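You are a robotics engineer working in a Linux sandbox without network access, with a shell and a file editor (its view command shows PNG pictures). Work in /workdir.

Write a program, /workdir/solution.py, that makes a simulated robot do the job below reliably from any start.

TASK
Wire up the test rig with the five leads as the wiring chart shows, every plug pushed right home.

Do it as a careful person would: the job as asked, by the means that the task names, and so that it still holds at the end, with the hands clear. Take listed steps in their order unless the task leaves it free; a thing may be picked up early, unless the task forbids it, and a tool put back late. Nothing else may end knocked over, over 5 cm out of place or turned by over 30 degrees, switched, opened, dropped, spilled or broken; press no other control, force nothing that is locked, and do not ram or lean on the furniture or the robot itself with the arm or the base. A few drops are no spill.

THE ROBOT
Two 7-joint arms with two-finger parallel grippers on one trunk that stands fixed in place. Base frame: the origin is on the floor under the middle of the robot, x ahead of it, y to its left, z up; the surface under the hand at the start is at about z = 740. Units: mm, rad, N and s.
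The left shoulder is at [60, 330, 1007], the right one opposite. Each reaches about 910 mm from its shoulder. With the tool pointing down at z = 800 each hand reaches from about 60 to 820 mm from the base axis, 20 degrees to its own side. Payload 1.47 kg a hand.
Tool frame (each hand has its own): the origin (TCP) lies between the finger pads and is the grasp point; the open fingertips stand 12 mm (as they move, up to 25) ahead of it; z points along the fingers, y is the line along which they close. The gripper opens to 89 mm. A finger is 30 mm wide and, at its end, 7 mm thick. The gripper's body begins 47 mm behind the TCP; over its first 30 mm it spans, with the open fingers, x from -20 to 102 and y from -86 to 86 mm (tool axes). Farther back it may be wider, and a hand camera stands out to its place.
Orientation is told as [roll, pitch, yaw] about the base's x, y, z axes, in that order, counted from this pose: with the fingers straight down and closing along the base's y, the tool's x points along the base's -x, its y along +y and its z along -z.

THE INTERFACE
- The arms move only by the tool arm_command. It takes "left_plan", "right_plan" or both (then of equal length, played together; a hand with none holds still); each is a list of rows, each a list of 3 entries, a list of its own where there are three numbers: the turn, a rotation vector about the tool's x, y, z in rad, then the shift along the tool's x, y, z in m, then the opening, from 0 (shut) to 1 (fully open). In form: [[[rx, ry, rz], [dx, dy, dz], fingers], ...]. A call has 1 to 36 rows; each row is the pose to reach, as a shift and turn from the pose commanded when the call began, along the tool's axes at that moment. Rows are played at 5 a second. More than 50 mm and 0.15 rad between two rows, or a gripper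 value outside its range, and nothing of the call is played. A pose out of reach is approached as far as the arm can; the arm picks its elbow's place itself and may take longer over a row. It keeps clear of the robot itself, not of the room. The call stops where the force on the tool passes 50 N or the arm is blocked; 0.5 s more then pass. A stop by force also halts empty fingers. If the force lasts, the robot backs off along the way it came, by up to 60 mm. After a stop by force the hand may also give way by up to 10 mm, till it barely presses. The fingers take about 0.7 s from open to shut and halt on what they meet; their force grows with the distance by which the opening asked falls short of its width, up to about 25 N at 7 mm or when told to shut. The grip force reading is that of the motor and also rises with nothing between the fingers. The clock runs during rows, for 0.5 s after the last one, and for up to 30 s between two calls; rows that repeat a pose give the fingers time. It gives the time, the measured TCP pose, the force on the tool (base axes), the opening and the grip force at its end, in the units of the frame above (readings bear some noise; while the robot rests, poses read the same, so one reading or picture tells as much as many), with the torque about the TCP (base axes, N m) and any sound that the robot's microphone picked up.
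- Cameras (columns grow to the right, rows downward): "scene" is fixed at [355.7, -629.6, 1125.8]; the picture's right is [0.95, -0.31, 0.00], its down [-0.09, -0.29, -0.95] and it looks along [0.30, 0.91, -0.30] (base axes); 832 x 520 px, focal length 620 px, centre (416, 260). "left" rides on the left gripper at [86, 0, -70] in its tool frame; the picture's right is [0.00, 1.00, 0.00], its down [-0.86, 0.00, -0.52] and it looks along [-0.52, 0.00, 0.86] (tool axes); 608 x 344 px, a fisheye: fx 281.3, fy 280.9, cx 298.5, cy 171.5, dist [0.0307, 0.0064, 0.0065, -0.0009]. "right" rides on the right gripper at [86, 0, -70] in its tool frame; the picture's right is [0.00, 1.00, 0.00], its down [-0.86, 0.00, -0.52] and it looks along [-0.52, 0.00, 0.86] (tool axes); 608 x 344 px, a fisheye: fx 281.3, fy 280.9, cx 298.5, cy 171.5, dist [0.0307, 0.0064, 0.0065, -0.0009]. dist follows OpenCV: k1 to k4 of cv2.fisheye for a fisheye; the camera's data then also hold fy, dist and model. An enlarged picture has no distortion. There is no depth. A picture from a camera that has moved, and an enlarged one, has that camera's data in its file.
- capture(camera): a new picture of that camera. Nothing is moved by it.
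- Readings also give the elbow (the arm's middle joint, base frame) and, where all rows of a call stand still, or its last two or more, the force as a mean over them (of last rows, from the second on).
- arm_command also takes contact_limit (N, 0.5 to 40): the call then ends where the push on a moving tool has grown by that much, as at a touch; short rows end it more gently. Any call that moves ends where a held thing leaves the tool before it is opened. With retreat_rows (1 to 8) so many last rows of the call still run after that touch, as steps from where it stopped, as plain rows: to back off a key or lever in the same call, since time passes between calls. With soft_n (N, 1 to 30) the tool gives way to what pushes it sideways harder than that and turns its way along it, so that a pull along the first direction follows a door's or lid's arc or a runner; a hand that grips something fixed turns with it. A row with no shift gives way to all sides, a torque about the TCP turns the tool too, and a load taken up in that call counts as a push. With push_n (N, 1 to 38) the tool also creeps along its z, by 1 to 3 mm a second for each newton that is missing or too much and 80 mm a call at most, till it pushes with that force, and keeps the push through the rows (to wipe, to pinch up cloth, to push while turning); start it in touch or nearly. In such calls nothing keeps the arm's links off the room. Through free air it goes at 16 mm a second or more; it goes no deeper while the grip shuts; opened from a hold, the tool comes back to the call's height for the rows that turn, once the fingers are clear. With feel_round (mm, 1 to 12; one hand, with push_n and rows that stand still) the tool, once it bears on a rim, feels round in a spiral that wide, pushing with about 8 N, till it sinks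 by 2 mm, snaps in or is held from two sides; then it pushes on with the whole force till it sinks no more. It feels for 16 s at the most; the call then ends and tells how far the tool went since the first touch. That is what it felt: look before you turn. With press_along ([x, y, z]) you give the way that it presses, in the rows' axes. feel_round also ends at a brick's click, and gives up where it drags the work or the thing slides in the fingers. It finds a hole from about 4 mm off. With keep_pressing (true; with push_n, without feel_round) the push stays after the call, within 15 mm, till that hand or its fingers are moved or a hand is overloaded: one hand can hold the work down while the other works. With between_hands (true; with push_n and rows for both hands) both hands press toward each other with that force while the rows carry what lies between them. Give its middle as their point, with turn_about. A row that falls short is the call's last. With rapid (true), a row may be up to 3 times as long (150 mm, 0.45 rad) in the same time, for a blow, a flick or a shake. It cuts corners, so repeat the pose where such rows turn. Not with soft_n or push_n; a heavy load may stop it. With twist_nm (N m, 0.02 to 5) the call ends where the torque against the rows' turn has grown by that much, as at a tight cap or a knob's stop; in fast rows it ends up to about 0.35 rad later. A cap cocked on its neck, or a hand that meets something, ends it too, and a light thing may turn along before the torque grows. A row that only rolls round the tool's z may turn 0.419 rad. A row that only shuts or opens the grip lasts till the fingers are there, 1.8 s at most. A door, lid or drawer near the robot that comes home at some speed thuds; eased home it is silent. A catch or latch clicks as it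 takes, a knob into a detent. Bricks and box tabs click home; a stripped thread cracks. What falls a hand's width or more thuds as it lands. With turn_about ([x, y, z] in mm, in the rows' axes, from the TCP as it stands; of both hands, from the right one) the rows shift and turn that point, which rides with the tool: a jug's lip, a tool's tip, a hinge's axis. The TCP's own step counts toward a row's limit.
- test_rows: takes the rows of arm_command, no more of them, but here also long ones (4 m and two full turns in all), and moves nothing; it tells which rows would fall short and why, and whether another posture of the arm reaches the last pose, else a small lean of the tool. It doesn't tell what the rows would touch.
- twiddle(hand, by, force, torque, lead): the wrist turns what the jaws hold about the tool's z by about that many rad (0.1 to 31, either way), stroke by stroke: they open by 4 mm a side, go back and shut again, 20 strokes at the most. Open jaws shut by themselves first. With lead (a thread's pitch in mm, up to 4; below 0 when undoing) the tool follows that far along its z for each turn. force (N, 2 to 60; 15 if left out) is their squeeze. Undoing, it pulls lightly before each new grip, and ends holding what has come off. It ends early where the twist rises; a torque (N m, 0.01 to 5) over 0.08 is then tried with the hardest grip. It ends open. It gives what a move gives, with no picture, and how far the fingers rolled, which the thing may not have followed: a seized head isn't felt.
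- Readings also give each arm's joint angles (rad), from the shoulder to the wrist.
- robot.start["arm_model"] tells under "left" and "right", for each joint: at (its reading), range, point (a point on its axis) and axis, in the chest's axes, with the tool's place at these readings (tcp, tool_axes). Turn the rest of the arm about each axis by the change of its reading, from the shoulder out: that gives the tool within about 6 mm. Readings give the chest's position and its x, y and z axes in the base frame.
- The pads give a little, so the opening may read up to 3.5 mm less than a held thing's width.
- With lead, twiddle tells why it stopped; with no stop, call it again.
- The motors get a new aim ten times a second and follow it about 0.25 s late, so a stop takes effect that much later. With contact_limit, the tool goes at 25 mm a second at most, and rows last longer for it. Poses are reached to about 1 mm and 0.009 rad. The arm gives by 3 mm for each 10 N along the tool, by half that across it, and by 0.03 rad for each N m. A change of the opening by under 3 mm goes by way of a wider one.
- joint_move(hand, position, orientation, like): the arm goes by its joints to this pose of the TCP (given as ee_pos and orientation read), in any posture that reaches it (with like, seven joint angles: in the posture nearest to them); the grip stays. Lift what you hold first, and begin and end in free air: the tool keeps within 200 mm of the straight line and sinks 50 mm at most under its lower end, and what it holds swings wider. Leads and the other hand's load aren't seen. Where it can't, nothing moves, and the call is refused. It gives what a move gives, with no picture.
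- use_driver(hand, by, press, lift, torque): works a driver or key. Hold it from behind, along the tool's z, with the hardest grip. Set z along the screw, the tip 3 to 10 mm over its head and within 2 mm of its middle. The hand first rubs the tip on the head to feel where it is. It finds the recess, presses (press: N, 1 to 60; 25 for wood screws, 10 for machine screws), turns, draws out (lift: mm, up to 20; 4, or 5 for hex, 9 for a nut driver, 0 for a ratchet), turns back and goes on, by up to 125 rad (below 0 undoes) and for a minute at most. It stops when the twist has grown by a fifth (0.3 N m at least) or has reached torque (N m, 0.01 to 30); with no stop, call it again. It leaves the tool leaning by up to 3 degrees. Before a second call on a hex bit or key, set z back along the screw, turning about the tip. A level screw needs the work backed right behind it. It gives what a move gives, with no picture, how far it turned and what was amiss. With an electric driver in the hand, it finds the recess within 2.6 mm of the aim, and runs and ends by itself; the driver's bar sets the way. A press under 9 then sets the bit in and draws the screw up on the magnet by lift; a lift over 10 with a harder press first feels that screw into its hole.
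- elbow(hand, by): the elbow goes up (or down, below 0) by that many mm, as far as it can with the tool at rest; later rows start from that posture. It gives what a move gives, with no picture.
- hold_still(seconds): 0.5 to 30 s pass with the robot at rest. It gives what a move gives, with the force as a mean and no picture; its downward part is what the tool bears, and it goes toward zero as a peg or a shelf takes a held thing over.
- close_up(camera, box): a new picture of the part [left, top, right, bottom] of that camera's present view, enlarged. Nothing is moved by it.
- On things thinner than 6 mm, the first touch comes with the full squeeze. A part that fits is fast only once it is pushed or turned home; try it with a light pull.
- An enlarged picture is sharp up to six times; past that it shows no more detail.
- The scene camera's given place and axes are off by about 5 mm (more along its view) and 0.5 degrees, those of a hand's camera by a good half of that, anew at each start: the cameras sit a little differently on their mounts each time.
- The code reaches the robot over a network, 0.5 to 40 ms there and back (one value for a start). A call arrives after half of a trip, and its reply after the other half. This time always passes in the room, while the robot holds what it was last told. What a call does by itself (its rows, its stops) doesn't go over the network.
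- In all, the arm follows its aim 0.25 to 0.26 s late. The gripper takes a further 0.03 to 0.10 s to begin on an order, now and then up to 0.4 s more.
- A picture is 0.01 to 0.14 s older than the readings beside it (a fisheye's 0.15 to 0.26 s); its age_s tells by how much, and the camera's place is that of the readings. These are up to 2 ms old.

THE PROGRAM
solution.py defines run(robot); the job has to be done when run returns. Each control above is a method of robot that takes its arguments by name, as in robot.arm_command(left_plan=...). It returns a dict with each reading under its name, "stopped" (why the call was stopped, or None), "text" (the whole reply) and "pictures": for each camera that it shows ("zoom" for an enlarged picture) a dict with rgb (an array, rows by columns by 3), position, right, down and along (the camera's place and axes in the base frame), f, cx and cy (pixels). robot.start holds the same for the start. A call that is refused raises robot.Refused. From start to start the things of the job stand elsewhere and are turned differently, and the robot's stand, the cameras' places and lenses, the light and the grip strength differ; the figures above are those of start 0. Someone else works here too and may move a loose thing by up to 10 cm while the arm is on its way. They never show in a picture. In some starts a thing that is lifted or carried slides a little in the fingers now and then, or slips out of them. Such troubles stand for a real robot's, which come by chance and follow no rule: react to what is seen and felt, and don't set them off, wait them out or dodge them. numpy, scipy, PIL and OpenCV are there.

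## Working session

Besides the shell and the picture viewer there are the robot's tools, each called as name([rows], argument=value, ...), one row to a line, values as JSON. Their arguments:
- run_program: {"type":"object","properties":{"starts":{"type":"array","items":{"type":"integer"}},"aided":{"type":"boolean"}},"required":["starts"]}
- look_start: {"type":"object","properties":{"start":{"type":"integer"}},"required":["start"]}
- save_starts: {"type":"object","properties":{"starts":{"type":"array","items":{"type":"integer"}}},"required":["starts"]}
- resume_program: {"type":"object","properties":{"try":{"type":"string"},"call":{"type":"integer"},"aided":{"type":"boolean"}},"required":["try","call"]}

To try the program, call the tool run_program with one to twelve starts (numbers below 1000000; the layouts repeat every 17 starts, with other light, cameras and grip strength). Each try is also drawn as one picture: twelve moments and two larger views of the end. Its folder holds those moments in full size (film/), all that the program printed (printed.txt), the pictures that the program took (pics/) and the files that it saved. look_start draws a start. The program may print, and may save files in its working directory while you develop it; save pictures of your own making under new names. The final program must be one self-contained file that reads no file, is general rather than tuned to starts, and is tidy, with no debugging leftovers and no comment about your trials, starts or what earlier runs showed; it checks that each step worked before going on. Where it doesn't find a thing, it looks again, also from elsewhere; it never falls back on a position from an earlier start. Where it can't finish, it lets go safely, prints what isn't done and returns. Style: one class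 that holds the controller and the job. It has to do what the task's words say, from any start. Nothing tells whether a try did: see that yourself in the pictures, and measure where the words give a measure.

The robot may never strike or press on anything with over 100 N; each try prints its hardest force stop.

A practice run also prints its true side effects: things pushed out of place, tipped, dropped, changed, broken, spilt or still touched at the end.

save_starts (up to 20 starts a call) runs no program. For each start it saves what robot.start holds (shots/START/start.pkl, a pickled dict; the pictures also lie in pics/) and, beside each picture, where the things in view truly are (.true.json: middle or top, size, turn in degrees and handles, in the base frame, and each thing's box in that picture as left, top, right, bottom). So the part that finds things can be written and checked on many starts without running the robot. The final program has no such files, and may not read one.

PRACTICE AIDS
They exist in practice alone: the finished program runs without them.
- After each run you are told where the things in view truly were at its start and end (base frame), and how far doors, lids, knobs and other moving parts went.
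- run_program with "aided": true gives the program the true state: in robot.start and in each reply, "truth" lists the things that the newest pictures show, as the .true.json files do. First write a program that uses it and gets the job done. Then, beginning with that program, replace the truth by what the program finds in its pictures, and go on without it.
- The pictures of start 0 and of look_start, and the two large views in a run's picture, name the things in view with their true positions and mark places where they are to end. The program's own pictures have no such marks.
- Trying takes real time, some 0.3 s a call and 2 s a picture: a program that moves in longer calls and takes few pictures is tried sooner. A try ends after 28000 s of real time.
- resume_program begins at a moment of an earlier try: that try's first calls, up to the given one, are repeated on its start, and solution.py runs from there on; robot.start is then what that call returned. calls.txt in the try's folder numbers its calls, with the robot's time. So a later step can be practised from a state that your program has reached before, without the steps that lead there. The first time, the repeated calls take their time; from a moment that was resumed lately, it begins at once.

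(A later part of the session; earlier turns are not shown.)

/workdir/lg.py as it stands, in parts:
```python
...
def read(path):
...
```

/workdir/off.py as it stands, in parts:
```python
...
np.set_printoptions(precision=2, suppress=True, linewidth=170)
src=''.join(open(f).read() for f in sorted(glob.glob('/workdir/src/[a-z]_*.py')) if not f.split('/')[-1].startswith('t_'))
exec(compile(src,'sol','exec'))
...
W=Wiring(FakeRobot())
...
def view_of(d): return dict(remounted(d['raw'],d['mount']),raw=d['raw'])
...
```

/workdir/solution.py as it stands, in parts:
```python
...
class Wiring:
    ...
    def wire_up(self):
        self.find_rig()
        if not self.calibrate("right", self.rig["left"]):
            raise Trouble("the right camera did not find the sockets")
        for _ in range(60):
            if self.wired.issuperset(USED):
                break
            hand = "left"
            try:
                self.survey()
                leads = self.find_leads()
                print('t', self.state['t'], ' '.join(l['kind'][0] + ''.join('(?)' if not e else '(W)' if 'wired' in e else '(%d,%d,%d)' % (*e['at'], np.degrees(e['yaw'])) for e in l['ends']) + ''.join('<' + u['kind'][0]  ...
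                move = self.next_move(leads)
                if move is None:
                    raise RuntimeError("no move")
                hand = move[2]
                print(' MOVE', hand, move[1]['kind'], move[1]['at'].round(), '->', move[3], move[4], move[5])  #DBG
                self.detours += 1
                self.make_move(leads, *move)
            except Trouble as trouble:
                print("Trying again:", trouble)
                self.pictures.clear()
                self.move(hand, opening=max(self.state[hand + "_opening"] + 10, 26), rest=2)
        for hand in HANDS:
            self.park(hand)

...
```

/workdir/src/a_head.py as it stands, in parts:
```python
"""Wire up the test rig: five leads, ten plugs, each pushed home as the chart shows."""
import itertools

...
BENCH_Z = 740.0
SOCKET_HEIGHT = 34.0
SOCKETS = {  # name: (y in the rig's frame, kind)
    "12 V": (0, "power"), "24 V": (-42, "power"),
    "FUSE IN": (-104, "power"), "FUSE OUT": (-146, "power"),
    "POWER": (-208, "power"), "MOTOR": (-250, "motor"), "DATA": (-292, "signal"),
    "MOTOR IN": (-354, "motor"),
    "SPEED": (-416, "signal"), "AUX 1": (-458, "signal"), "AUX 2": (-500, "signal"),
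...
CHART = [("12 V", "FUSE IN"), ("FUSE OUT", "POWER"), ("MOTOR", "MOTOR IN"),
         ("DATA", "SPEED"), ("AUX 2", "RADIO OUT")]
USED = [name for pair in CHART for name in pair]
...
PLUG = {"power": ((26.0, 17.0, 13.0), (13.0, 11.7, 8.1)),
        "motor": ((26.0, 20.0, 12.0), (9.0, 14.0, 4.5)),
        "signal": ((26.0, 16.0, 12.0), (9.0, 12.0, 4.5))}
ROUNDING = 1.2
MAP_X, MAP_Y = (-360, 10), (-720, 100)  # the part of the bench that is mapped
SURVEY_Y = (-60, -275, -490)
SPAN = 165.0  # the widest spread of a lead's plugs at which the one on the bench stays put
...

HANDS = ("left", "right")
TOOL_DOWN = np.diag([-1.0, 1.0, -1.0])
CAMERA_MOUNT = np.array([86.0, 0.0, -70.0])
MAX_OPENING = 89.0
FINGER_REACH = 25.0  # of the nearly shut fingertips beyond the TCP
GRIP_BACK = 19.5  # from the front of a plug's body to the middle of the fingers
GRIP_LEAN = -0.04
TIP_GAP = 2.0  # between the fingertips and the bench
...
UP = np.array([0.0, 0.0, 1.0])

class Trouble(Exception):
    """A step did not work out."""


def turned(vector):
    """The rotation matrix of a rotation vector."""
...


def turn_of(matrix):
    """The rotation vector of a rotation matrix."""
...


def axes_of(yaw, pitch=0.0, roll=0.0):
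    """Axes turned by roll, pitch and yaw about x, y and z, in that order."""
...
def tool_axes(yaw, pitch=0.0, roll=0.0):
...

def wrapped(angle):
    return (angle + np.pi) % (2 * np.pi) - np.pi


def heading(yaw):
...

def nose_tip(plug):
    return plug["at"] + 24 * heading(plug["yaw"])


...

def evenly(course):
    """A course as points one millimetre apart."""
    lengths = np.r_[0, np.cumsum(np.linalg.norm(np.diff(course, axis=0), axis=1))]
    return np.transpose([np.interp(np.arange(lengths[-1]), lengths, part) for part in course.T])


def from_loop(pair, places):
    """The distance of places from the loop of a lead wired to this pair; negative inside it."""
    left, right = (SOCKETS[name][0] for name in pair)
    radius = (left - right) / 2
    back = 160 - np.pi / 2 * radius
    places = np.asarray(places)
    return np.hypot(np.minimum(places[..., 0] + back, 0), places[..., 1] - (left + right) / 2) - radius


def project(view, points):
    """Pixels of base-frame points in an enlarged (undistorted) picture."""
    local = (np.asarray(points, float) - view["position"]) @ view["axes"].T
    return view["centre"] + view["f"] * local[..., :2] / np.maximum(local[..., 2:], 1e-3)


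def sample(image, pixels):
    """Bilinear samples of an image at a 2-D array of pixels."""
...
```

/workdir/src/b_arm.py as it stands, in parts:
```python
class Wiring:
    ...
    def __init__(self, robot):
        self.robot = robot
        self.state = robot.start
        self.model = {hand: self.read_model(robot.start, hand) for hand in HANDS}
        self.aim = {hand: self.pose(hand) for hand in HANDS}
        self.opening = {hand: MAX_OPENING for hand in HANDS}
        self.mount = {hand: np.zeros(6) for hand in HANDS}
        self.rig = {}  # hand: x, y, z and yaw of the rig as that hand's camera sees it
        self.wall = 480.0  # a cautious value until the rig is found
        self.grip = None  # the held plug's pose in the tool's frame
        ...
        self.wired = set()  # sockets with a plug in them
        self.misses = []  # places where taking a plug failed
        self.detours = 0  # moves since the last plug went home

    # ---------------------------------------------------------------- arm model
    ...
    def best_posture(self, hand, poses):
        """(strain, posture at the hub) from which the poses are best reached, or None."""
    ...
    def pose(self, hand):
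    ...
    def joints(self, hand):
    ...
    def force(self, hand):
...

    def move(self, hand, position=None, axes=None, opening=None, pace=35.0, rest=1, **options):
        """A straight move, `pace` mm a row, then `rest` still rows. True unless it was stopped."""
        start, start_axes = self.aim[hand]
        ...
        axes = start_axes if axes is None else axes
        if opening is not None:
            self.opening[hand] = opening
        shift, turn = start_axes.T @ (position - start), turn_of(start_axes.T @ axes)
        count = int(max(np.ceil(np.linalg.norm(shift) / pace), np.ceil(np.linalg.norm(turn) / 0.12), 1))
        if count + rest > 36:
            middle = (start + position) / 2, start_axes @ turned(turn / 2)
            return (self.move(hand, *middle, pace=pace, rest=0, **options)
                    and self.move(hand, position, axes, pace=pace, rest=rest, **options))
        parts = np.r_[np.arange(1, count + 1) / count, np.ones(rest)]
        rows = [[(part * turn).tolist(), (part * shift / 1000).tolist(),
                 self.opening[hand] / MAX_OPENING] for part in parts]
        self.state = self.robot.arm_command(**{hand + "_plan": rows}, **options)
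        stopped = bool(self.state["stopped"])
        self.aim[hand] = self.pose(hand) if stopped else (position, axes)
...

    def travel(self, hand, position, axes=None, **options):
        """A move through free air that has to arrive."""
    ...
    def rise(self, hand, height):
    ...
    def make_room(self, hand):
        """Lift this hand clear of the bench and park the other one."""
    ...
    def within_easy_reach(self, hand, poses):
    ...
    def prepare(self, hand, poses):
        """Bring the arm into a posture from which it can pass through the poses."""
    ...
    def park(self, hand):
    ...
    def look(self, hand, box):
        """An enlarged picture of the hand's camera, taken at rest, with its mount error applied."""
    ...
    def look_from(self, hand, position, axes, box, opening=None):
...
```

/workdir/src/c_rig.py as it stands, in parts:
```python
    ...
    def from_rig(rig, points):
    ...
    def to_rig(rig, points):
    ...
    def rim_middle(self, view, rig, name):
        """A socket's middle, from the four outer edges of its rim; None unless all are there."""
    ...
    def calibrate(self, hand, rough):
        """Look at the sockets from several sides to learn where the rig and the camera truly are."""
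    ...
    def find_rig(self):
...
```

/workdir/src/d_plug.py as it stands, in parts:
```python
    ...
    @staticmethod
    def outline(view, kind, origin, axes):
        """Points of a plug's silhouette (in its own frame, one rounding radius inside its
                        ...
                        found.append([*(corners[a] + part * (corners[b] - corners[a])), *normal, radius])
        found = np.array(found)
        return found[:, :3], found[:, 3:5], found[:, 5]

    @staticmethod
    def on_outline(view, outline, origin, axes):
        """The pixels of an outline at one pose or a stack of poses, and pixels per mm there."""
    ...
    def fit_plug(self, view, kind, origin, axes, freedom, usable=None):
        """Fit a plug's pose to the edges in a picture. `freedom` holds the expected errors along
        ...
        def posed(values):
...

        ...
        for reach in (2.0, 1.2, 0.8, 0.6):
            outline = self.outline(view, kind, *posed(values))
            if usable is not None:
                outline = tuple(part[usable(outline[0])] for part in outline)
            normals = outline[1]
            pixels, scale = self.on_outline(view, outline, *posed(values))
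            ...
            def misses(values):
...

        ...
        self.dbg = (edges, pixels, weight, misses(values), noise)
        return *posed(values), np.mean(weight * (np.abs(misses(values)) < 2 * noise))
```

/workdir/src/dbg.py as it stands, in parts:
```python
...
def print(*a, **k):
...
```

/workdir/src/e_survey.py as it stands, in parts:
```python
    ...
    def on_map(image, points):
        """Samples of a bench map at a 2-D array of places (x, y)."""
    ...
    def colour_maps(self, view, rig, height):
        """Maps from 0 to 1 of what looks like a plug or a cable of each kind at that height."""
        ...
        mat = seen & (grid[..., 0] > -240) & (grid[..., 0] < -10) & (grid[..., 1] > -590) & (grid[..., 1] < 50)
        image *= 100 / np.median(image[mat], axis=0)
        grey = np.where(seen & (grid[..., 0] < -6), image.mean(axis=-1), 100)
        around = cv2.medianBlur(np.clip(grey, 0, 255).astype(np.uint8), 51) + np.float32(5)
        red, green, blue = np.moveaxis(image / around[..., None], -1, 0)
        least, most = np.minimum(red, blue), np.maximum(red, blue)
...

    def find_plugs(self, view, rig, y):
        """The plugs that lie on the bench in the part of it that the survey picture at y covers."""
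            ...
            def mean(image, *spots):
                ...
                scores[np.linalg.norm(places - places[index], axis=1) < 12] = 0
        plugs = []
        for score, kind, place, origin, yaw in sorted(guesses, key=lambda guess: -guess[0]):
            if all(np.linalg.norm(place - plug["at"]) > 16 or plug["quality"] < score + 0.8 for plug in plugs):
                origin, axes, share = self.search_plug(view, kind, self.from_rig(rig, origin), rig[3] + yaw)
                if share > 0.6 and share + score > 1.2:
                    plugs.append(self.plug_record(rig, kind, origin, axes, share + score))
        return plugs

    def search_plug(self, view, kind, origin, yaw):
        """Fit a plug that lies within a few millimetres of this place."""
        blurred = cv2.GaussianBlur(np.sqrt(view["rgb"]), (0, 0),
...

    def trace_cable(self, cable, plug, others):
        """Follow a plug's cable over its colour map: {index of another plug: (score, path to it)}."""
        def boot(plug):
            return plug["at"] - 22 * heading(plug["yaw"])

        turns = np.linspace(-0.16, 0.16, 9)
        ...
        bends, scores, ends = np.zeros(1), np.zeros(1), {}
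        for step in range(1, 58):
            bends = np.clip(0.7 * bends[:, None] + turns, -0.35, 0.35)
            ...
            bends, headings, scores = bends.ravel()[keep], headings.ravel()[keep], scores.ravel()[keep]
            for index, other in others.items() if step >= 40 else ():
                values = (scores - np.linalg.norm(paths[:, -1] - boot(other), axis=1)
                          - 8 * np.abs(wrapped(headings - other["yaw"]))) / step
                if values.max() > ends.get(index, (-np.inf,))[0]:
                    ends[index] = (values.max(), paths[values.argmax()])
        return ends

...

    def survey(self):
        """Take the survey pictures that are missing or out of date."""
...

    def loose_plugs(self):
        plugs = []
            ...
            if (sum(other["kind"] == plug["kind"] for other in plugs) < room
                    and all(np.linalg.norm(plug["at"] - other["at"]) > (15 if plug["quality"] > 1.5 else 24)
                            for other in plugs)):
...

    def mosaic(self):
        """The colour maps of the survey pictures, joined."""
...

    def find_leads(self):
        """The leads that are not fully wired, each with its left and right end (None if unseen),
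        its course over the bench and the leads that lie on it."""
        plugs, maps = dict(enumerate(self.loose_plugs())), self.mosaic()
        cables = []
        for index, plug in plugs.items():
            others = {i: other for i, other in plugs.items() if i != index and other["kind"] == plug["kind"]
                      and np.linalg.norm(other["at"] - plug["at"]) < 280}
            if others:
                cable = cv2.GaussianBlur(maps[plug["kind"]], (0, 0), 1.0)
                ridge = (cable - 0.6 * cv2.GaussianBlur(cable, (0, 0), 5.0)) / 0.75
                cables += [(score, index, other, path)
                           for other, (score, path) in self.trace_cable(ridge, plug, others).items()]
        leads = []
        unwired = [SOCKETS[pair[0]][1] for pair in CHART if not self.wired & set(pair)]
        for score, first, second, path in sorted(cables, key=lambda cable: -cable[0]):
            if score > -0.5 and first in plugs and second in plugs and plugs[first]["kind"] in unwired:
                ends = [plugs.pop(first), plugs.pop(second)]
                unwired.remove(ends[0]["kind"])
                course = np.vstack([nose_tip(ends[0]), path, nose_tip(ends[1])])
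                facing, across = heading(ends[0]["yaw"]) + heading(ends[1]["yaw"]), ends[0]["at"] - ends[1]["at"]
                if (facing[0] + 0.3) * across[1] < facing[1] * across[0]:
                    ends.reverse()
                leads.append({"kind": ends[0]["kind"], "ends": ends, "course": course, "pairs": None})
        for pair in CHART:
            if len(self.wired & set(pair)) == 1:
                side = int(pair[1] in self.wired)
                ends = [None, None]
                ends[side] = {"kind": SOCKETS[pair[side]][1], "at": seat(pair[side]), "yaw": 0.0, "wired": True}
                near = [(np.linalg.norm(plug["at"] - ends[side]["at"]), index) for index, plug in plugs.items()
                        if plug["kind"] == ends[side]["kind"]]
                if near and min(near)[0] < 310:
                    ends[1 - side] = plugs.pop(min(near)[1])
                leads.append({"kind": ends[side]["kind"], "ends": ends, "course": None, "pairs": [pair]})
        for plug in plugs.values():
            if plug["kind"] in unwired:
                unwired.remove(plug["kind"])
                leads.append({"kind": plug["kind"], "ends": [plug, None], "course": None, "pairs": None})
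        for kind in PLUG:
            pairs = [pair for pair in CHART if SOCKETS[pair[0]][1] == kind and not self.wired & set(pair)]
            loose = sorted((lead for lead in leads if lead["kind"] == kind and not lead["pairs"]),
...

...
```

View /workdir/tmp/mo.png

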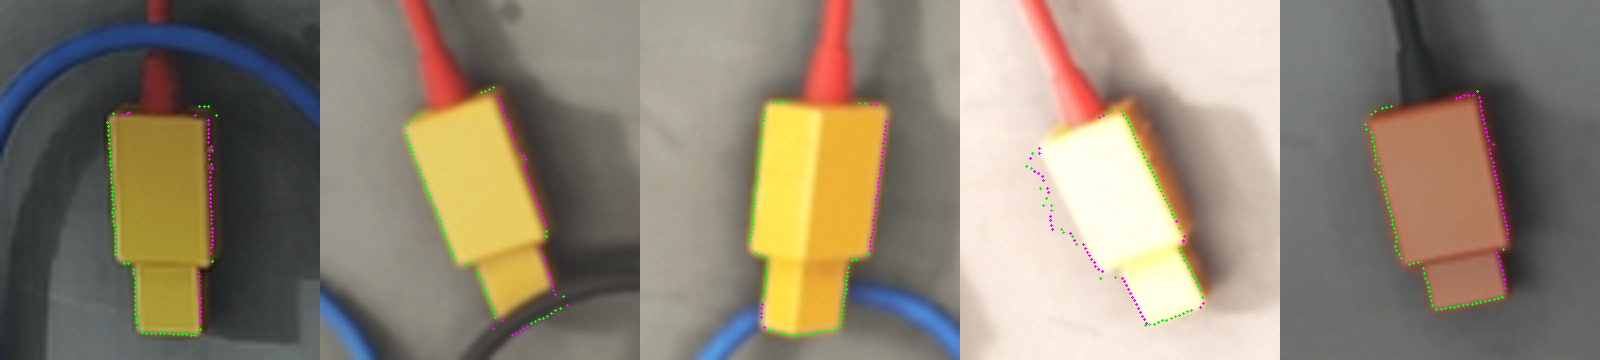

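```bash
cd /workdir; cat > b4.py <<'EOF'
from off import *
W.wall=600
for hand,sy in (('left',330),('right',-330)):
  for z in (765,800,1070):
    row=[]
    for ang in ((10,0,-20,-35,-50) if hand=='left' else (10,25,40,55)):
        a=np.radians(ang); best=0
        for r in range(560,860,15):
            p=np.array([60+r*np.cos(a),sy+r*np.sin(a),z]); b=W.best_posture(hand,[(p,tool_axes(0,GRIP_LEAN))])
            if b is None: break
            best=(r,round(b[0],1))
        row.append(best)
    print(hand,z,row)
for run in ('015_start0','015_start3','015_start5','015_start6','015_start8'):
    log=[d for d in read('runs/'+run) if 'survey' in d['tag']][:3]; W.pictures={}; W.wired=set(); W.rig['left']=log[0]['rig']
    for d in log:
        y=W.to_rig(d['rig'],d['raw']['tcp'])[1]; y=min(SURVEY_Y,key=lambda s:abs(s-y)); v=view_of(d)
        W.pictures[y]=dict(view=v,maps=W.colour_maps(v,d['rig'],3),plugs=W.find_plugs(v,d['rig'],y))
    plugs=dict(enumerate(W.loose_plugs())); maps=W.mosaic(); out=[]
    for i,p in plugs.items():
        c=cv2.GaussianBlur(maps[p['kind']],(0,0),1.0); ridge=(c-0.6*cv2.GaussianBlur(c,(0,0),5.0))/0.75
        e=W.trace_cable(ridge,p,{j:q for j,q in plugs.items() if j!=i and q['kind']==p['kind']})
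        out.append(p['kind'][0]+str([(round(float(s),2),len(pp)) for s,pp in sorted(e.values(),key=lambda x:-x[0])[:2]]))
    print(run,' '.join(out).replace(' ',''))
EOF
python b4.py
```

```text
left 765 [(725, np.float64(1.0)), (725, np.float64(0.9)), (725, np.float64(0.9)), (725, np.float64(1.0)), (725, np.float64(1.1))]
left 800 [(725, np.float64(1.1)), (725, np.float64(0.9)), (725, np.float64(0.9)), (725, np.float64(1.0)), (725, np.float64(1.2))]
left 1070 [(650, np.float64(1.2)), (650, np.float64(1.1)), (650, np.float64(1.1)), (650, np.float64(1.2)), (650, np.float64(1.4))]
right 765 [(725, np.float64(0.9)), (725, np.float64(0.9)), (725, np.float64(1.0)), (725, np.float64(1.1))]
right 800 [(725, np.float64(0.9)), (725, np.float64(1.0)), (725, np.float64(1.1)), (725, np.float64(1.2))]
right 1070 [(650, np.float64(1.0)), (650, np.float64(1.1)), (650, np.float64(1.2)), (650, np.float64(1.4))]
015_start0 p[(0.92,52),(-5.46,58)]p[(0.9,52),(-4.47,58)]p[(0.91,52),(-4.58,58)]p[(0.93,52),(-5.74,58)]m[(0.74,52)]s[(0.92,52),(-3.15,58)]s[(0.91,52),(-4.1,58)]s[(0.85,52),(-4.49,58)]s[(0.89,52),(-3.34,58)]m[(0.71,52)]
015_start3 p[(0.93,52),(-6.22,58)]s[(0.91,52),(-2.92,58)]p[(0.91,52),(-5.16,58)]p[(0.92,52),(-5.18,58)]s[(0.89,52),(-2.15,58)]p[(0.92,52),(-6.3,58)]s[(0.92,52),(-3.3,58)]m[(0.88,52)]m[(0.86,52)]s[(0.93,52),(-1.98,58)]
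015_start5 p[(0.92,52),(-3.53,58)]m[(0.83,52)]p[(0.9,50),(-2.91,52)]s[(0.87,52),(0.17,48)]s[(0.93,52),(0.21,50)]s[(0.91,52),(0.74,55)]p[(0.91,50),(-3.65,56)]p[(0.91,52),(-2.45,58)]m[(0.82,52)]s[(0.95,52),(0.76,54)]
015_start6 p[(0.92,52),(-4.38,58)]p[(0.93,52),(-5.08,58)]s[(0.95,52),(-4.98,58)]p[(0.92,52),(-4.0,58)]m[(0.78,52)]m[(0.78,52)]s[(0.97,52),(-4.86,58)]p[(0.92,52),(-5.16,58)]s[(0.92,52),(-3.96,58)]s[(0.96,52),(-3.77,58)]
015_start8 p[(0.94,52),(-5.06,58)]m[(0.86,52)]s[(0.91,52),(-4.54,58)]p[(0.94,52),(-6.09,58)]p[(0.9,52),(-4.85,58)]s[(0.94,52),(-3.38,58)]m[(0.86,52)]p[(0.92,52),(-5.93,58)]s[(0.9,52),(-4.57,58)]s[(0.94,52),(-3.48,58)]
```

```bash
cd /workdir; mkdir -p old; cp -r src old/src_walk; python - <<'EOF'
import re
def sub(path, old, new, count=1):
    s=open(path).read(); assert old in s, (path, old); open(path,'w').write(s.replace(old,new) if count==0 else s.replace(old,new,count))
H='src/a_head.py'
s=open(H).read()
a=s.index('SURVEY_Y = '); b=s.index('HANDS = (')
s=s[:a]+'''SURVEY_Y = (-60, -275, -490)  # where the bench is looked at
SECOND_Y = (-5, -165, -385, -540)  # where it is looked at again if a plug is missing
WALL_Y = 92.0  # the wall beside the bench, in the rig's frame

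# A lead is a springy U. It is either drawn over the bench by one plug, or hoisted clear and
# landed: the hanging plug touches down first, and stays the farther from the held one the more
# the hand sweeps sideways on its way down.
SKIM, CARRY, TOUCHDOWN, HOISTED = 30.0, 70.0, 245.0, 320.0  # heights of the held plug
HOIST_TILT = -0.3  # the hand leans forward up there, which keeps the rig within reach
SWEEPS = (0.0, 55.0, 110.0)
LANDING_X = -48.0

'''+s[b:]
s=s.replace('MAX_OPENING = 89.0\n','SHOULDER = {"left": (60.0, 330.0), "right": (60.0, -330.0)}\nREACH = 728.0  # from the shoulder to a plug, seen from above\nMAX_OPENING = 89.0\n')
s=s.replace('''class Trouble(Exception):
    """A step did not work out."""


''','')
a=s.index('def nose_tip'); b=s.index('def evenly')
s=s[:a]+'''def ramp(values, full, none):
    """1 where the values are at `full` or beyond, falling to 0 at `none`."""
    return np.clip((values - none) / (full - none), 0, 1)


def plug_at(kind, at, yaw=0.0, **more):
    """A plug as the planner sees it: the middle of its body and its yaw, in the rig's frame."""
    return dict(kind=kind, at=np.asarray(at, float), yaw=yaw, **more)


def seated(name):
    """The plug that is home in this socket."""
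    y, kind = SOCKETS[name]
    return plug_at(kind, (-13, y), socket=name)


def around(plug, spots):
    """Places on the bench that are given along and across a plug."""
    ahead = heading(plug["yaw"])
    return plug["at"] + np.asarray(spots) @ np.array([ahead, ahead[::-1] * (-1, 1)])


def free_course(ends):
    """The course that a lead takes from its left to its right plug when nothing bears on it."""
    spread = np.linalg.norm(ends[0]["at"] - ends[1]["at"])
    back, bulge = 0.33 * spread - 188, 0.45 * max(104 - spread, 0)
    points = np.vstack([around(ends[0], [(-13, 0), (back, bulge)]), around(ends[1], [(back, -bulge), (-13, 0)])])
    part = np.linspace(0, 1, 40)[:, None]
    return ((1 - part) ** (3, 2, 1, 0) * part ** (0, 1, 2, 3) * (1, 3, 3, 1)) @ points


'''+s[b:]
a=s.index('def from_loop'); b=s.index('def project')
s=s[:a]+s[b:]
open(H,'w').write(s)
for f in ('b_arm','c_rig'):
    sub(f'src/{f}.py','Trouble','RuntimeError',0)
B='src/b_arm.py'
sub(B,'''        self.misses = []  # places where taking a plug failed
        self.detours = 0  # moves since the last plug went home
''','''        self.checked = set()  # those of them that were seen to be home since the last pop
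        self.misses = []  # places where taking a plug failed
        self.setbacks = 0  # moves since the last lead was finished
        self.chance = np.random.default_rng(0)
''')
sub(B,'''pace=35.0, rest=1, **options):
        """A straight move, `pace` mm a row, then `rest` still rows. True unless it was stopped."""''','''pace=35.0, rest=1, eased=False, **options):
        """A straight move, `pace` mm a row, then `rest` still rows. True unless it was stopped."""''')
sub(B,'''        if count + rest > 36:
            middle = (start + position) / 2, start_axes @ turned(turn / 2)
            return (self.move(hand, *middle, pace=pace, rest=0, **options)
                    and self.move(hand, position, axes, pace=pace, rest=rest, **options))
        parts = np.r_[np.arange(1, count + 1) / count, np.ones(rest)]
        rows = [[(part * turn).tolist(), (part * shift / 1000).tolist(),
                 self.opening[hand] / MAX_OPENING] for part in parts]
        self.state = self.robot.arm_command(**{hand + "_plan": rows}, **options)
''','''        if eased:
            count = int(1.5 * count) + 3
        if count + rest > 36:
            middle = (start + position) / 2, start_axes @ turned(turn / 2)
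            return (self.move(hand, *middle, pace=pace, rest=0, eased=eased, **options)
                    and self.move(hand, position, axes, pace=pace, rest=rest, eased=eased, **options))
        parts = np.r_[np.arange(1, count + 1) / count, np.ones(rest)]
        rows = [[(part * turn).tolist(), (part * shift / 1000).tolist(), self.opening[hand] / MAX_OPENING]
                for part in (parts ** 2 * (3 - 2 * parts) if eased else parts)]
        self.state = self.robot.arm_command(**{hand + "_plan": rows}, **options)
        if "pop" in self.state["text"].partition("heard")[2]:
            self.checked.clear()
''')
sub(B,"            self.opening[hand] = opening\n","            self.opening[hand] = min(opening, MAX_OPENING)\n")
sub(B,'''            raise RuntimeError(f"the {hand} arm fell short")''','''            print('   short', position, self.pose(hand)[0], self.joints('left'), self.joints('right'), self.state['text'][-200:])  #DBG
            raise RuntimeError(f"the {hand} arm fell short")''')

D='src/d_plug.py'
s=open(D).read()
s=s.rstrip('\n')+'''

    def search_plug(self, view, kind, origin, axes, shifts, turns, freedom, usable=None):
        """Fit a plug, beginning with whichever of these shifts and turns about its body's middle
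        (in its own frame) puts its outline on the strongest edges."""
        blurred = cv2.GaussianBlur(np.sqrt(view["rgb"]), (0, 0),
                                   0.5 * view["f"] / np.linalg.norm(origin - view["position"]))
        half = np.array([PLUG[kind][0][0] / 2, 0, 0])
        middles = origin + (np.array(list(itertools.product(*shifts))) - half) @ axes.T
        best = (-1, None, None)
        for turn in itertools.product(*turns):
            trial = axes @ turned(turn)
            outline = self.outline(view, kind, origin + (trial - axes) @ half, trial, usable)
            pixels, scale = self.on_outline(view, outline, middles + trial @ half, trial)
            step = outline[1] * scale[..., None]
            contrast = np.linalg.norm(sample(blurred, pixels + step) - sample(blurred, pixels - step), axis=-1)
            scores = np.sqrt(contrast).mean(axis=1)
            if scores.max() > best[0]:
                best = (scores.max(), middles[scores.argmax()] + trial @ half, trial)
        return self.fit_plug(view, kind, *best[1:], np.array(freedom), usable)

    def lying_plug(self, view, kind, origin, axes):
        """Fit a plug that lies flat within a few millimetres of this pose."""
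        return self.search_plug(view, kind, origin, axes, (range(-4, 5), range(-4, 5), [0]),
                                ([0], [0], np.linspace(-0.24, 0.24, 9)), (3, 3, 0.4, 0.03, 0.03, 0.1))

    def propped_plug(self, view, kind, origin, axes):
        """Fit a plug that may lean on a cable."""
        return self.search_plug(view, kind, origin, axes, (range(-6, 7), range(-5, 6), (1, 4, 7)),
                                ((-0.4, 0, 0.4), (-0.2, 0, 0.2), (-0.2, -0.1, 0, 0.1, 0.2)),
                                (3, 3, 2, 0.3, 0.15, 0.1))

'''
s=s.replace("def outline(view, kind, origin, axes):","def outline(view, kind, origin, axes, usable=None):")
s=s.replace('''        found = np.array(found)
''','''        found = np.array(found)
        if usable is not None:
            found = found[usable(found[:, :3])]
''')
s=s.replace('''            outline = self.outline(view, kind, *posed(values))
            if usable is not None:
                outline = tuple(part[usable(outline[0])] for part in outline)
''','''            outline = self.outline(view, kind, *posed(values), usable)
''')
s=s.replace("np.mean(weight * (np.abs(misses(values)) < 2 * noise))","np.mean(weight * (np.abs(misses(values)) < 0.15 + 1.6 * pixel))")
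open(D,'w').write(s)

E='src/e_survey.py'
sub(E,'''        image *= 100 / np.median(image[mat], axis=0)
''','''        clipped = image > 252
        image *= 100 / np.median(image[mat], axis=0)
        image = np.where(clipped, 1.08 * image.max(axis=-1, keepdims=True), image)
''')
sub(E,"        around = cv2.medianBlur","        bench = cv2.medianBlur"); sub(E,"image / around[..., None]","image / bench[..., None]")
s=open(E).read()
a=s.index('        plugs = []\n        for score, kind, place'); b=s.index('    def trace_cable')
s=s[:a]+'''        plugs = []
        for score, kind, place, origin, yaw in sorted(guesses, key=lambda guess: -guess[0]):
            if all(np.linalg.norm(place - plug["at"]) > 16 or plug["quality"] < score + 0.8 for plug in plugs):
                origin, axes, share = self.lying_plug(view, kind, self.from_rig(rig, origin), axes_of(rig[3] + yaw))
                middle = self.to_rig(rig, origin - axes[:, 0] * PLUG[kind][0][0] / 2)
                if share > 0.55 and share + score > 1.25:
                    plugs.append(plug_at(kind, middle[:2], wrapped(yaw_of(axes) - rig[3]), quality=share + score))
        return plugs

'''+s[b:]
s=s.replace('''        """Follow a plug's cable over its colour map: {index of another plug: (score, path to it)}."""
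        def boot(plug):
            return plug["at"] - 22 * heading(plug["yaw"])
''','''        """Follow a plug's cable over its colour map. Gives {key of another plug: (score, path to
        it)}, and under None the best path of a cable's length that ends anywhere."""
        def boot(plug):
            return around(plug, (-22, 0))
''')
s=s.replace('''            for index, other in others.items() if step >= 40 else ():
                values = (scores - np.linalg.norm(paths[:, -1] - boot(other), axis=1)
                          - 8 * np.abs(wrapped(headings - other["yaw"]))) / step
                if values.max() > ends.get(index, (-np.inf,))[0]:
                    ends[index] = (values.max(), paths[values.argmax()])
''','''            if step == CABLE_STEPS:
                ends[None] = (scores[0] / step, paths[0])
            for key, other in others.items() if step >= 40 else ():
                values = (scores - np.linalg.norm(paths[:, -1] - boot(other), axis=1)
                          - 8 * np.abs(wrapped(headings - other["yaw"])) - 1.5 * abs(step - CABLE_STEPS)) / step
                if values.max() > ends.get(key, (-np.inf,))[0]:
                    ends[key] = (values.max(), paths[values.argmax()])
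''').replace("for step in range(1, 58):","for step in range(1, CABLE_STEPS + 6):")
a=s.index('    def survey(self)'); b=s.index('    def loose_plugs')
s=s[:a]+'''    def survey(self, stations, height=282, pitch=0.1):
        """Take those of the pictures at these stations that are missing or out of date."""
        rig = self.rig["left"]
        here = self.to_rig(rig, self.aim["left"][0])[1]
        for y in sorted(set(stations) - set(self.pictures), reverse=bool(here > SURVEY_Y[1])):
            self.make_room("left")
            position = self.from_rig(rig, (-146 + 370 * (pitch - 0.1), y, height))
            options = [tool_axes(rig[3] + yaw, pitch) for yaw in (0, -0.15, 0.15, -0.3, 0.3)]
            axes = next((axes for axes in options if self.within_easy_reach("left", [(position, axes)])),
                        options[0])
            view = self.look_from("left", position, axes, (158, 0, 438, 280), MAX_OPENING)
            self.pictures[y] = {"maps": self.colour_maps(view, rig, 3), "plugs": self.find_plugs(view, rig, y)}

'''+s[b:]
s=s.replace("(15 if plug[\"quality\"] > 1.5 else 24)","(15 if plug[\"quality\"] > 1.6 else 24)")
a=s.index('    def find_leads')
s=s[:a]+'''    def find_leads(self):
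        """How the leads lie: each one's left and right end, its course, the pair of sockets that
        it is plugged into (or None) and how far it lies under each of the others."""
        maps, plugs = self.mosaic(), dict(enumerate(self.loose_plugs()))
        begun = {name: pair for pair in CHART for name in pair if self.wired & set(pair) == {name}}
        plugs.update((name, seated(name)) for name in begun)
        links = []
        for key, plug in plugs.items():
            cable = cv2.GaussianBlur(maps[plug["kind"]], (0, 0), 1.0)
            ridge = (cable - 0.6 * cv2.GaussianBlur(cable, (0, 0), 5.0)) / 0.75
            others = {i: other for i, other in plugs.items() if i != key and other["kind"] == plug["kind"]
                      and not (i in begun and key in begun)}
            for other, (score, path) in self.trace_cable(ridge, plug, others).items():
                rank = 0.1 * (key in begun) - 0.8 if other is None else score + 0.4 * (key in begun or other in begun)
                links.append((rank, key, other, path))
        leads = [self.layout([seated(name) for name in pair]) for pair in CHART if self.wired.issuperset(pair)]
        unwired = [SOCKETS[pair[0]][1] for pair in CHART if not self.wired & set(pair)]
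        for _, key, other, path in sorted(links, key=lambda link: -link[0]):
            socket = next((name for name in (key, other) if name in begun), None)
            if key not in plugs or other not in [None, *plugs] or not (socket or plugs[key]["kind"] in unwired):
                continue
            steps = np.diff(path, axis=0)
            yaws = np.unwrap(np.arctan2(steps[:, 1], steps[:, 0]))
            first = plugs.pop(key)
            second = plugs.pop(other, None) or plug_at(first["kind"], path[-1] + 22 * heading(yaws[-1]),
                                                       wrapped(yaws[-1]), hidden=True)
            if socket:
                order = 1 if (key == socket) == (socket == begun[socket][0]) else -1
            else:
                order = 1 if yaws[-1] > yaws[0] else -1
                unwired.remove(first["kind"])
            leads.append(self.layout([first, second][::order], path[::order]))
        for (i, first), (j, second) in itertools.combinations(enumerate(leads), 2):
            verdicts = [] if first["pair"] or second["pair"] else self.crossings(first, second, maps)
            if verdicts:
                first["under"][j], second["under"][i] = 1 - np.mean(verdicts), np.mean(verdicts)
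        return leads

    @staticmethod
    def layout(ends, course=None):
        sockets = {end.get("socket") for end in ends}
        return {"ends": ends, "course": free_course(ends) if course is None else course, "under": {},
                "pair": next((pair for pair in CHART if sockets & set(pair)), None), "done": None not in sockets}

    def crossings(self, first, second, maps):
        """For each crossing of two leads, whether the first is the one on top."""
        courses = [evenly(np.vstack([around(lead["ends"][0], (24, 0)), lead["course"], around(lead["ends"][1], (24, 0))]))
                   for lead in (first, second)]
        offsets = courses[0][:, None] - courses[1]
        nearest = np.linalg.norm(offsets, axis=-1).argmin(axis=1)
        offset, along = offsets[np.arange(len(nearest)), nearest], np.gradient(courses[1], axis=0)[nearest]
        side = offset[:, 0] * along[:, 1] > offset[:, 1] * along[:, 0]
        verdicts = []
        for crossing in np.flatnonzero((side[1:] != side[:-1]) & (np.linalg.norm(offset[1:], axis=1) < 2.5)):
            unbroken = []
            for lead, course, index in zip((first, second), courses, (crossing, nearest[crossing])):
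                from_tip = min(index, len(course) - index)
                colour = cv2.dilate(maps[lead["ends"][0]["kind"]], np.ones((3, 3)))
                shown = self.on_map(colour, course[None, max(index - 6, 0):index + 7]).min()
                unbroken.append(0.5 if from_tip < 42 else shown - 0.001 * from_tip)
            verdicts.append(unbroken[0] > unbroken[1])
        return verdicts

'''
open(E,'w').write(s)
sub(H,"ROUNDING = 1.2\n","ROUNDING = 1.2\nCABLE_STEPS = 51  # a cable's length in steps of 5 mm\n")
sub(H,"def wrapped(angle):",'''def yaw_of(axes):
    return np.arctan2(axes[1, 0], axes[0, 0])


def wrapped(angle):''')
EOF
cat > src/f_hand.py <<'EOF'
    # ---------------------------------------------------------------- handling plugs

    def plug_pose(self, hand, plug, height=None, pitch=0.0):
        """A plug's pose in the base frame: where it is, or with its underside at that height."""
        rig, (length, _, thickness) = self.rig[hand], PLUG[plug["kind"]][0]
        if height is None:
            height = SOCKET_HEIGHT - thickness / 2 if "socket" in plug else 0
        axes = axes_of(rig[3] + plug["yaw"], pitch)
        return self.from_rig(rig, np.r_[plug["at"], height + thickness / 2]) + axes[:, 0] * length / 2, axes

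    @staticmethod
    def usual_grip(kind):
        """A plug's pose in the tool's frame when it is held as intended."""
        tool = tool_axes(0, GRIP_LEAN)
        tips = np.array([-GRIP_BACK, 0, TIP_GAP - PLUG[kind][0][2] / 2])
        return tool.T @ -tips + (0, 0, FINGER_REACH), tool.T

    @staticmethod
    def tool_pose(grip, origin, axes):
        """The tool's pose that brings a plug held with this grip to that pose."""
        tool = axes @ grip[1].T
        return origin - tool @ grip[0], tool

    def tool_over(self, hand, plug, height=None, pitch=0.0):
        return self.tool_pose(self.usual_grip(plug["kind"]), *self.plug_pose(hand, plug, height, pitch))

    def approach(self, hand, plug):
        """The tool's poses high over a plug, just over it and at it."""
        tcp, tool = self.tool_over(hand, plug)
        return [(tcp + height * UP, tool) for height in (110, 48, 0)]

    def held_pose(self, hand):
        tcp, tool = self.pose(hand)
        return tcp + tool @ self.grip[0], tool @ self.grip[1]

    def holds(self, hand, kind):
        return self.opening[hand] == 0 and abs(self.state[hand + "_opening"] - PLUG[kind][0][1]) < 1.5

    def hover(self, hand, plug):
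        """Bring the open fingers just over a plug. Gives a picture of it."""
        high, low, _ = self.approach(hand, plug)
        if np.linalg.norm(self.aim[hand][0][:2] - high[0][:2]) > 10:
            self.travel(hand, *high, opening=PLUG[plug["kind"]][0][1] + 10, rest=0)
        self.travel(hand, *low, opening=PLUG[plug["kind"]][0][1] + 10, rest=6)
        return self.look(hand, (208, 70, 388, 250))

    def plug_in_socket(self, hand, name, view):
        """The pose of the plug in a socket and how far it is from home; None if none is seen."""
        home, axes = self.plug_pose(hand, seated(name))
        origin, found, share = self.search_plug(
            view, SOCKETS[name][1], home, axes, (range(-10, 2), (-1, 0, 1), [0]), ([0], [0], (-0.04, 0, 0.04)),
            (2, 1, 0.3, 0.02, 0.02, 0.03), lambda points: points[:, 0] < -1.15)
        print('   socket', name, axes.T @ (origin - home), round(share, 2))  #DBG
        return (origin, found, axes[:, 0] @ (home - origin)) if share > 0.5 else None

    def locate(self, hand, plug):
        """Look at a plug from close by. Gives its pose."""
        kind, view = plug["kind"], self.hover(hand, plug)
        if "socket" in plug:
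            found = self.plug_in_socket(hand, plug["socket"], view)
            if found is None:
                raise RuntimeError(f"no plug is seen in {plug['socket']}")
            return found[:2]
        found = self.lying_plug(view, kind, *self.plug_pose(hand, plug))
        if found[2] < 0.85:
            propped = self.propped_plug(view, kind, *self.plug_pose(hand, plug))
            print('   locate', round(found[2], 2), round(propped[2], 2), propped[0][2] - BENCH_Z, turn_of(self.plug_pose(hand, plug)[1].T @ propped[1]))  #DBG
            found = propped if propped[2] > found[2] + 0.1 else found
        if found[2] < 0.6:
            raise RuntimeError(f"a {kind} plug is not where it was seen")
        return found[:2]

    def pick(self, hand, plug):
        """Take a plug between the fingers, leaving it where it is."""
        kind = plug["kind"]
        origin, axes = self.locate(hand, plug)
        half = np.array([PLUG[kind][0][0] / 2, 0, 0])
        level = axes_of(yaw_of(axes))
        tcp, tool = self.tool_pose(self.usual_grip(kind), origin + (level - axes) @ half, level)
        tcp[2] = max(tcp[2] - 1, self.tool_over(hand, plug)[0][2])
        self.travel(hand, tcp + 42 * UP, tool, rest=0)
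        if not self.move(hand, tcp, pace=8, contact_limit=3):
            height = self.pose(hand)[0][2]
            if height > tcp[2] + 4.5:
                raise RuntimeError(f"the fingers met something beside a {kind} plug")
            self.move(hand, np.r_[tcp[:2], height + 0.5])
        self.move(hand, opening=0, rest=2)
        tcp, tool = self.pose(hand)
        self.grip = (tool.T @ (origin + (level - axes) @ half - tcp) * (1, 0, 1), self.usual_grip(kind)[1])
        if not self.holds(hand, kind):
            raise RuntimeError(f"the fingers did not shut on the {kind} plug alone")

    def see_grip(self, hand, kind):
        """Measure how the plug sits in the fingers. Gives the picture."""
        view = self.look(hand, (223, 180, 373, 330))
        side = PLUG[kind][0][1] / 2 - ROUNDING - 0.3
        freedom = np.array([2, 1, 2, 0.03, 0.08, 0.02])

        def beyond_pads(points):
            return (points[:, 0] > -3.5) | (np.abs(points[:, 1]) < side)

        found = self.held_pose(hand)
        for _ in range(2):
            found = self.fit_plug(view, kind, *found[:2], freedom, beyond_pads)
        if found[2] < 0.85:
            slid = self.search_plug(view, kind, *self.held_pose(hand), (range(-9, 10), [0], range(-6, 7)),
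                                    ([0], np.linspace(-0.4, 0.4, 11), [0]), freedom, beyond_pads)
            found = max(found, slid, key=lambda fit: fit[2])
        origin, axes, share = found
        print('   grip', kind, axes.T @ (origin - self.held_pose(hand)[0]), turn_of(self.held_pose(hand)[1].T @ axes) * 100, round(share, 2))  #DBG
        if share < 0.55:
            raise RuntimeError(f"the {kind} plug is not seen in the fingers")
        tcp, tool = self.pose(hand)
        self.grip = (tool.T @ (origin - tcp), tool.T @ axes)
        return view

    def sits_well(self, kind):
        """Whether the held plug sits so that the fingers stay clear of the rig."""
        tips = self.grip[1].T @ (FINGER_REACH * UP - self.grip[0])
        pitch = turn_of(self.usual_grip(kind)[1].T @ self.grip[1])[1]
        return tips[0] < 2.5 - GRIP_BACK and tips[2] < 2.5 and abs(pitch) < 0.1 + 0.02 * min(self.setbacks, 6)

    def before_socket(self, hand, kind, mouth, gap):
        """The tool's pose with the held plug's nose `gap` before a socket's mouth."""
        axes = axes_of(self.rig[hand][3])
        return self.tool_pose(self.grip, mouth - axes[:, 0] * (PLUG[kind][1][0] + gap), axes)

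    def mouth(self, hand, name):
        return self.from_rig(self.rig[hand], (0, SOCKETS[name][0], SOCKET_HEIGHT))

    def sight(self, hand, name):
        """Hold the plug before a socket and measure both in one picture. Gives the socket's mouth."""
        kind, mouth = SOCKETS[name][1], self.mouth(hand, name)
        self.carry(hand, kind, *self.before_socket(hand, kind, mouth, 24), pace=15, rest=6)
        view = self.see_grip(hand, kind)
        if not self.sits_well(kind):
            raise RuntimeError(f"the {kind} plug sits badly in the fingers")
        seen = self.rim_middle(view, self.rig[hand], name)
        if seen is None or np.linalg.norm(seen - mouth) > 1: print('   mouth', name, None if seen is None else seen - mouth)  #DBG
        return mouth if seen is None else seen

    def nose_from(self, hand, kind, mouth):
        """Where the held plug's tip is, seen from a socket's mouth along the rig's axes."""
        origin, axes = self.held_pose(hand)
        return (origin + axes[:, 0] * PLUG[kind][1][0] - mouth) @ axes_of(self.rig[hand][3])

    def enter(self, hand, kind, mouth):
        """Feed the nose into the socket, making up for the arm's small errors. True once it is in."""
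        across = axes_of(self.rig[hand][3]) * (0, 1, 1)
        aim = mouth
        for _ in range(4):
            for _ in range(3):
                self.carry(hand, kind, *self.before_socket(hand, kind, aim, 3), pace=8)
                error = across @ self.nose_from(hand, kind, mouth)
                if np.linalg.norm(error) < 1.2:
                    break
                aim = aim - 0.5 * error
            self.move(hand, *self.before_socket(hand, kind, aim, -4.5), pace=2.5, contact_limit=13)
            nose = self.nose_from(hand, kind, mouth)
            print('   enter', error, nose)  #DBG
            if nose[0] > 1.4:
                return True
            aim = aim - 0.6 * across @ nose
        return False

    def push_home(self, hand, kind, mouth):
        """Push the plug in to its stop. True if it got there or its catch was heard to take."""
        nose, heard = PLUG[kind][1][0], False
        for excess in (5, 8):
            self.move(hand, *self.before_socket(hand, kind, mouth, -nose - excess), pace=3, rest=2,
                      contact_limit=32)
            heard = heard or "snap" in self.state["text"]
            depth = self.nose_from(hand, kind, mouth)[0]
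            print('   home', self.nose_from(hand, kind, mouth) - (nose, 0, 0), self.force(hand), heard)  #DBG
            if heard and depth > nose - 1.2 and self.force(hand)[0] < -10:
                break
        self.move(hand, *self.before_socket(hand, kind, mouth, -depth - 0.5))
        return heard or abs(depth - nose) < 1

    def insert(self, hand, name):
        kind = SOCKETS[name][1]
        for _ in range(3):
            mouth = self.sight(hand, name)
            if self.enter(hand, kind, mouth) and self.push_home(hand, kind, mouth):
                self.wired.add(name)
                self.let_go(hand)
                return
        raise RuntimeError(f"the plug did not go into {name}")

    def carry(self, hand, kind, position, axes, **options):
        self.travel(hand, position, axes, **options)
        if not self.holds(hand, kind):
            raise RuntimeError(f"the {kind} plug left the fingers")

    def carry_over(self, hand, plug, height, pitch=0.0, **options):
        """Carry the held plug to this height over a place."""
        self.carry(hand, plug["kind"], *self.tool_pose(self.grip, *self.plug_pose(hand, plug, height, pitch)),
                   **options)

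    def set_down(self, hand, plug):
        """Lower the held plug onto the place under it and let go."""
        self.move(hand, *self.tool_pose(self.grip, *self.plug_pose(hand, plug, 0.5)), pace=10, contact_limit=3)
        self.let_go(hand)

    def let_go(self, hand):
        """Open the fingers a little and lift them clear."""
        if self.opening[hand] == 0:
            self.move(hand, opening=self.state[hand + "_opening"] + 10, rest=2)
        self.rise(hand, BENCH_Z + 100)

    def check_socket(self, name, hand=None):
        """Look whether the plug is home in its socket, and push it again if it stands out."""
        plug = seated(name)
        if hand is None:
            hand = self.able_hand(plug, lambda hand: self.approach(hand, plug))
            if hand is None:
                raise RuntimeError(f"no arm reaches {name}")
            self.prepare(hand, self.approach(hand, plug))
        found = self.plug_in_socket(hand, name, self.hover(hand, plug))
        if found is None:
            self.wired.discard(name)
            self.pictures.clear()
        elif found[2] < 1.8:
            self.checked.add(name)
        else:
            self.pick(hand, plug)
            self.push_home(hand, plug["kind"], self.mouth(hand, name))
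            self.let_go(hand)

EOF
cat > src/g_plan.py <<'EOF'
    # ---------------------------------------------------------------- planning

    @staticmethod
    def trailing(lead, side, goal, sweep):
        """Where a lead's other plug comes to lie when the one on this side is taken to the goal:
        over the bench (sweep None) or hoisted. None if the two would cross."""
        other, toward = lead["ends"][1 - side], 2 * side - 1
        if "socket" in other:
            return other if sweep is None and "socket" in goal else None
        if sweep is None:
            ahead, aside = (other["at"] - goal["at"]) * (1, toward)
            if aside < 35 or "socket" in lead["ends"][side]:
                return None
            aside = np.clip(aside + 0.25 * max(-ahead, 0), 55, 122)
            ahead = 0.28 * ahead if ahead > 0 else max(0.65 * ahead - 5, -100)
        else:
            ahead, aside = -0.3 * sweep - (40 if "socket" in goal else 20), 56 + 0.53 * sweep
        yaw = toward * (0.008 * (aside - 56) + 0.006 * max(-ahead - 20, 0))
        return plug_at(goal["kind"], goal["at"] + (ahead, toward * aside), yaw)

    def options(self, leads):
        """The ways in which the leads may come to lie, beginning with the present ones, and the
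        moves between them. A lead is put aside once at most before it is wired."""
        layouts, moves = [dict(lead, owner=owner) for owner, lead in enumerate(leads)], []

        def offer(source, side, goal, sweep, result=None):
            lead = layouts[source]
            other = self.trailing(lead, side, goal, sweep)
            if other is None or "hidden" in lead["ends"][side] or not self.in_reach(lead["ends"][side], goal):
                return
            after = self.layout([goal, other][::1 - 2 * side])
            if result is None:
                layouts.append(dict(after, owner=lead["owner"]))
            moves.append({"source": source, "result": len(layouts) - 1 if result is None else result,
                          "lead": lead, "side": side, "goal": goal, "sweep": sweep, "after": after})

        for owner, lead in enumerate(leads):
            kind, first = lead["ends"][0]["kind"], len(layouts)
            if lead["done"]:
                continue
            for side, plug in enumerate(lead["ends"]):
                for x, aside in itertools.product((-190, -125, -65), (-160, -80, -40, 0, 40, 80, 160)):
                    if np.hypot(x - plug["at"][0], aside) > 30:
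                        offer(owner, side, plug_at(kind, (x, plug["at"][1] + aside)), None)
                for y in range(-540 - 50 * side, 1 - 50 * side, 50):
                    offer(owner, side, plug_at(kind, (LANDING_X - 15, y)), 0.0)
            sources = [owner, *range(first, len(layouts))]
            for pair in CHART:
                if pair == lead["pair"] or (lead["pair"] is None and SOCKETS[pair[0]][1] == kind
                                            and not self.wired & set(pair)):
                    layouts.append(dict(self.layout([seated(name) for name in pair]), owner=owner))
                    for source, side, sweep in itertools.product(sources, (0, 1), (None, *SWEEPS)):
                        offer(source, side, seated(pair[side]), sweep, len(layouts) - 1)
        return layouts, moves

    def in_reach(self, *plugs):
        """Whether, by a rough rule, one hand gets to all of these plugs."""
        places = self.from_rig(self.rig["left"], [(*plug["at"], 0) for plug in plugs])[:, :2]
        return any(np.linalg.norm(places - SHOULDER[hand], axis=1).max() < REACH for hand in HANDS)

    @staticmethod
    def gauge(layouts):
        """A function that gives the least distance of some places from each of the layouts."""
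        corner, size = np.array([MAP_X[0], MAP_Y[0]]), np.diff([MAP_X, MAP_Y]).ravel() // 2
        fields = np.zeros((*size, len(layouts)), np.uint8)
        for index, layout in enumerate(layouts):
            lines = [layout["course"]] + [around(end, [(-22, 0), (-11, -7), (11, -7), (22, 0), (11, 7), (-11, 7),
                                                       (-22, 0)]) for end in layout["ends"]]
            free = cv2.polylines(np.ones(size, np.uint8), [np.int32((line - corner)[:, ::-1] / 2) for line in lines],
                                 False, 0)
            fields[..., index] = np.minimum(2 * cv2.distanceTransform(free, cv2.DIST_L2, 3), 255)

        def gap(places):
            cells = np.clip(((places - corner) / 2).astype(int), 0, size - 1)
            return fields[cells[:, 0], cells[:, 1]].min(axis=0).astype(float)

        return gap

    @staticmethod
    def footprint(plug):
        """The places that a plug and the open fingers beside it cover."""
        return around(plug, [(20, 0), *itertools.product((-22, -14, -6, 2, 10), (-21, -11, 0, 11, 21))])

    def awkwardness(self, plug):
        """What it costs to take a plug there, apart from the other leads."""
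        (x, y), yaw = plug["at"], plug["yaw"]
        by_rig = x + 10 * abs(np.cos(yaw)) + 36 * abs(np.sin(yaw))
        return (6 * ramp(y, 30, 5) + 6 * ramp(y, -630, -595) + 4 * ramp(x, -240, -205) + 6 * ramp(by_rig, 5, -8)
                + 3 * ramp(abs(yaw), 2, 0.7) + 4 * sum(np.linalg.norm(plug["at"] - at) < 12 for at in self.misses))

    def costs(self, layouts, moves, count):
        """The cost of each move by itself, and what each layout of another lead adds to it."""
        gap = self.gauge(layouts)
        fixed = np.array([layout["pair"] is not None for layout in layouts])
        done = np.array([layout["done"] for layout in layouts])
        owners = np.array([layout["owner"] for layout in layouts])
        pairs = np.array([CHART.index(layout["pair"]) if layout["pair"] else -1 for layout in layouts])
        spans = np.array([[end["at"][1] for end in layout["ends"]] for layout in layouts])
        part = np.linspace(0, 1, 16)[:, None]

        @functools.cache
        def taking(source, side):
            lead = layouts[source]
            plug, loose = lead["ends"][side], lead["pair"] is None
            above = ((np.arange(len(layouts)) >= count) | (fixed & loose)).astype(float)
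            above[list(lead["under"])] = list(lead["under"].values())
            cost = above * (gap(lead["course"]) < 5) * np.where(fixed, 1.5, 5)
            if "socket" in plug:
                return 7, cost
            near = gap(self.footprint(plug))
            enclosed = done & loose & (plug["at"][0] > -135) & (np.prod(spans - plug["at"][1], axis=1) < 0)
            return self.awkwardness(plug), cost + 6 * enclosed + np.where(fixed, 14 * ramp(near, 4, 14),
                                                                          (3 + 5 * above) * ramp(near, 3, 7))

        def leaving(plug, course):
            near = gap(self.footprint(plug))
            return np.where(fixed, 12 * ramp(near, 4, 20) + 3 * (gap(course[:5]) < 8), 7 * ramp(near, 4, 18))

        own, added = np.zeros(len(moves)), np.zeros((len(moves), len(layouts)))
        for index, move in enumerate(moves):
            lead, side, after, sweep = move["lead"], move["side"], move["after"], move["sweep"]
            plug, goal, other = lead["ends"][side], move["goal"], after["ends"][1 - side]
            wiring = "socket" in goal
            base, cost = taking(move["source"], side)
            cost = cost + 0.5 * (fixed & ~done) + (1 if wiring else 3) * ~fixed * (gap(after["course"]) < 8)
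            if wiring:
                cost = np.where(pairs == CHART.index(after["pair"]), np.inf, cost)
            else:
                base += 2 + 0.3 * self.awkwardness(goal)
                cost = cost + 0.3 * leaving(goal, after["course"][::1 - 2 * side])
            if "socket" not in other:
                base += (1 if wiring else 0.3) * self.awkwardness(other)
                cost = cost + (1 if wiring else 0.3) * leaving(other, after["course"][::2 * side - 1])
                if sweep is None:
                    start = lead["ends"][1 - side]["at"]
                    halfway = (free_course(lead["ends"]) + after["course"]) / 2
                    base += 0.003 * np.linalg.norm(goal["at"] - plug["at"]) + 2 * ("hidden" in lead["ends"][1 - side])
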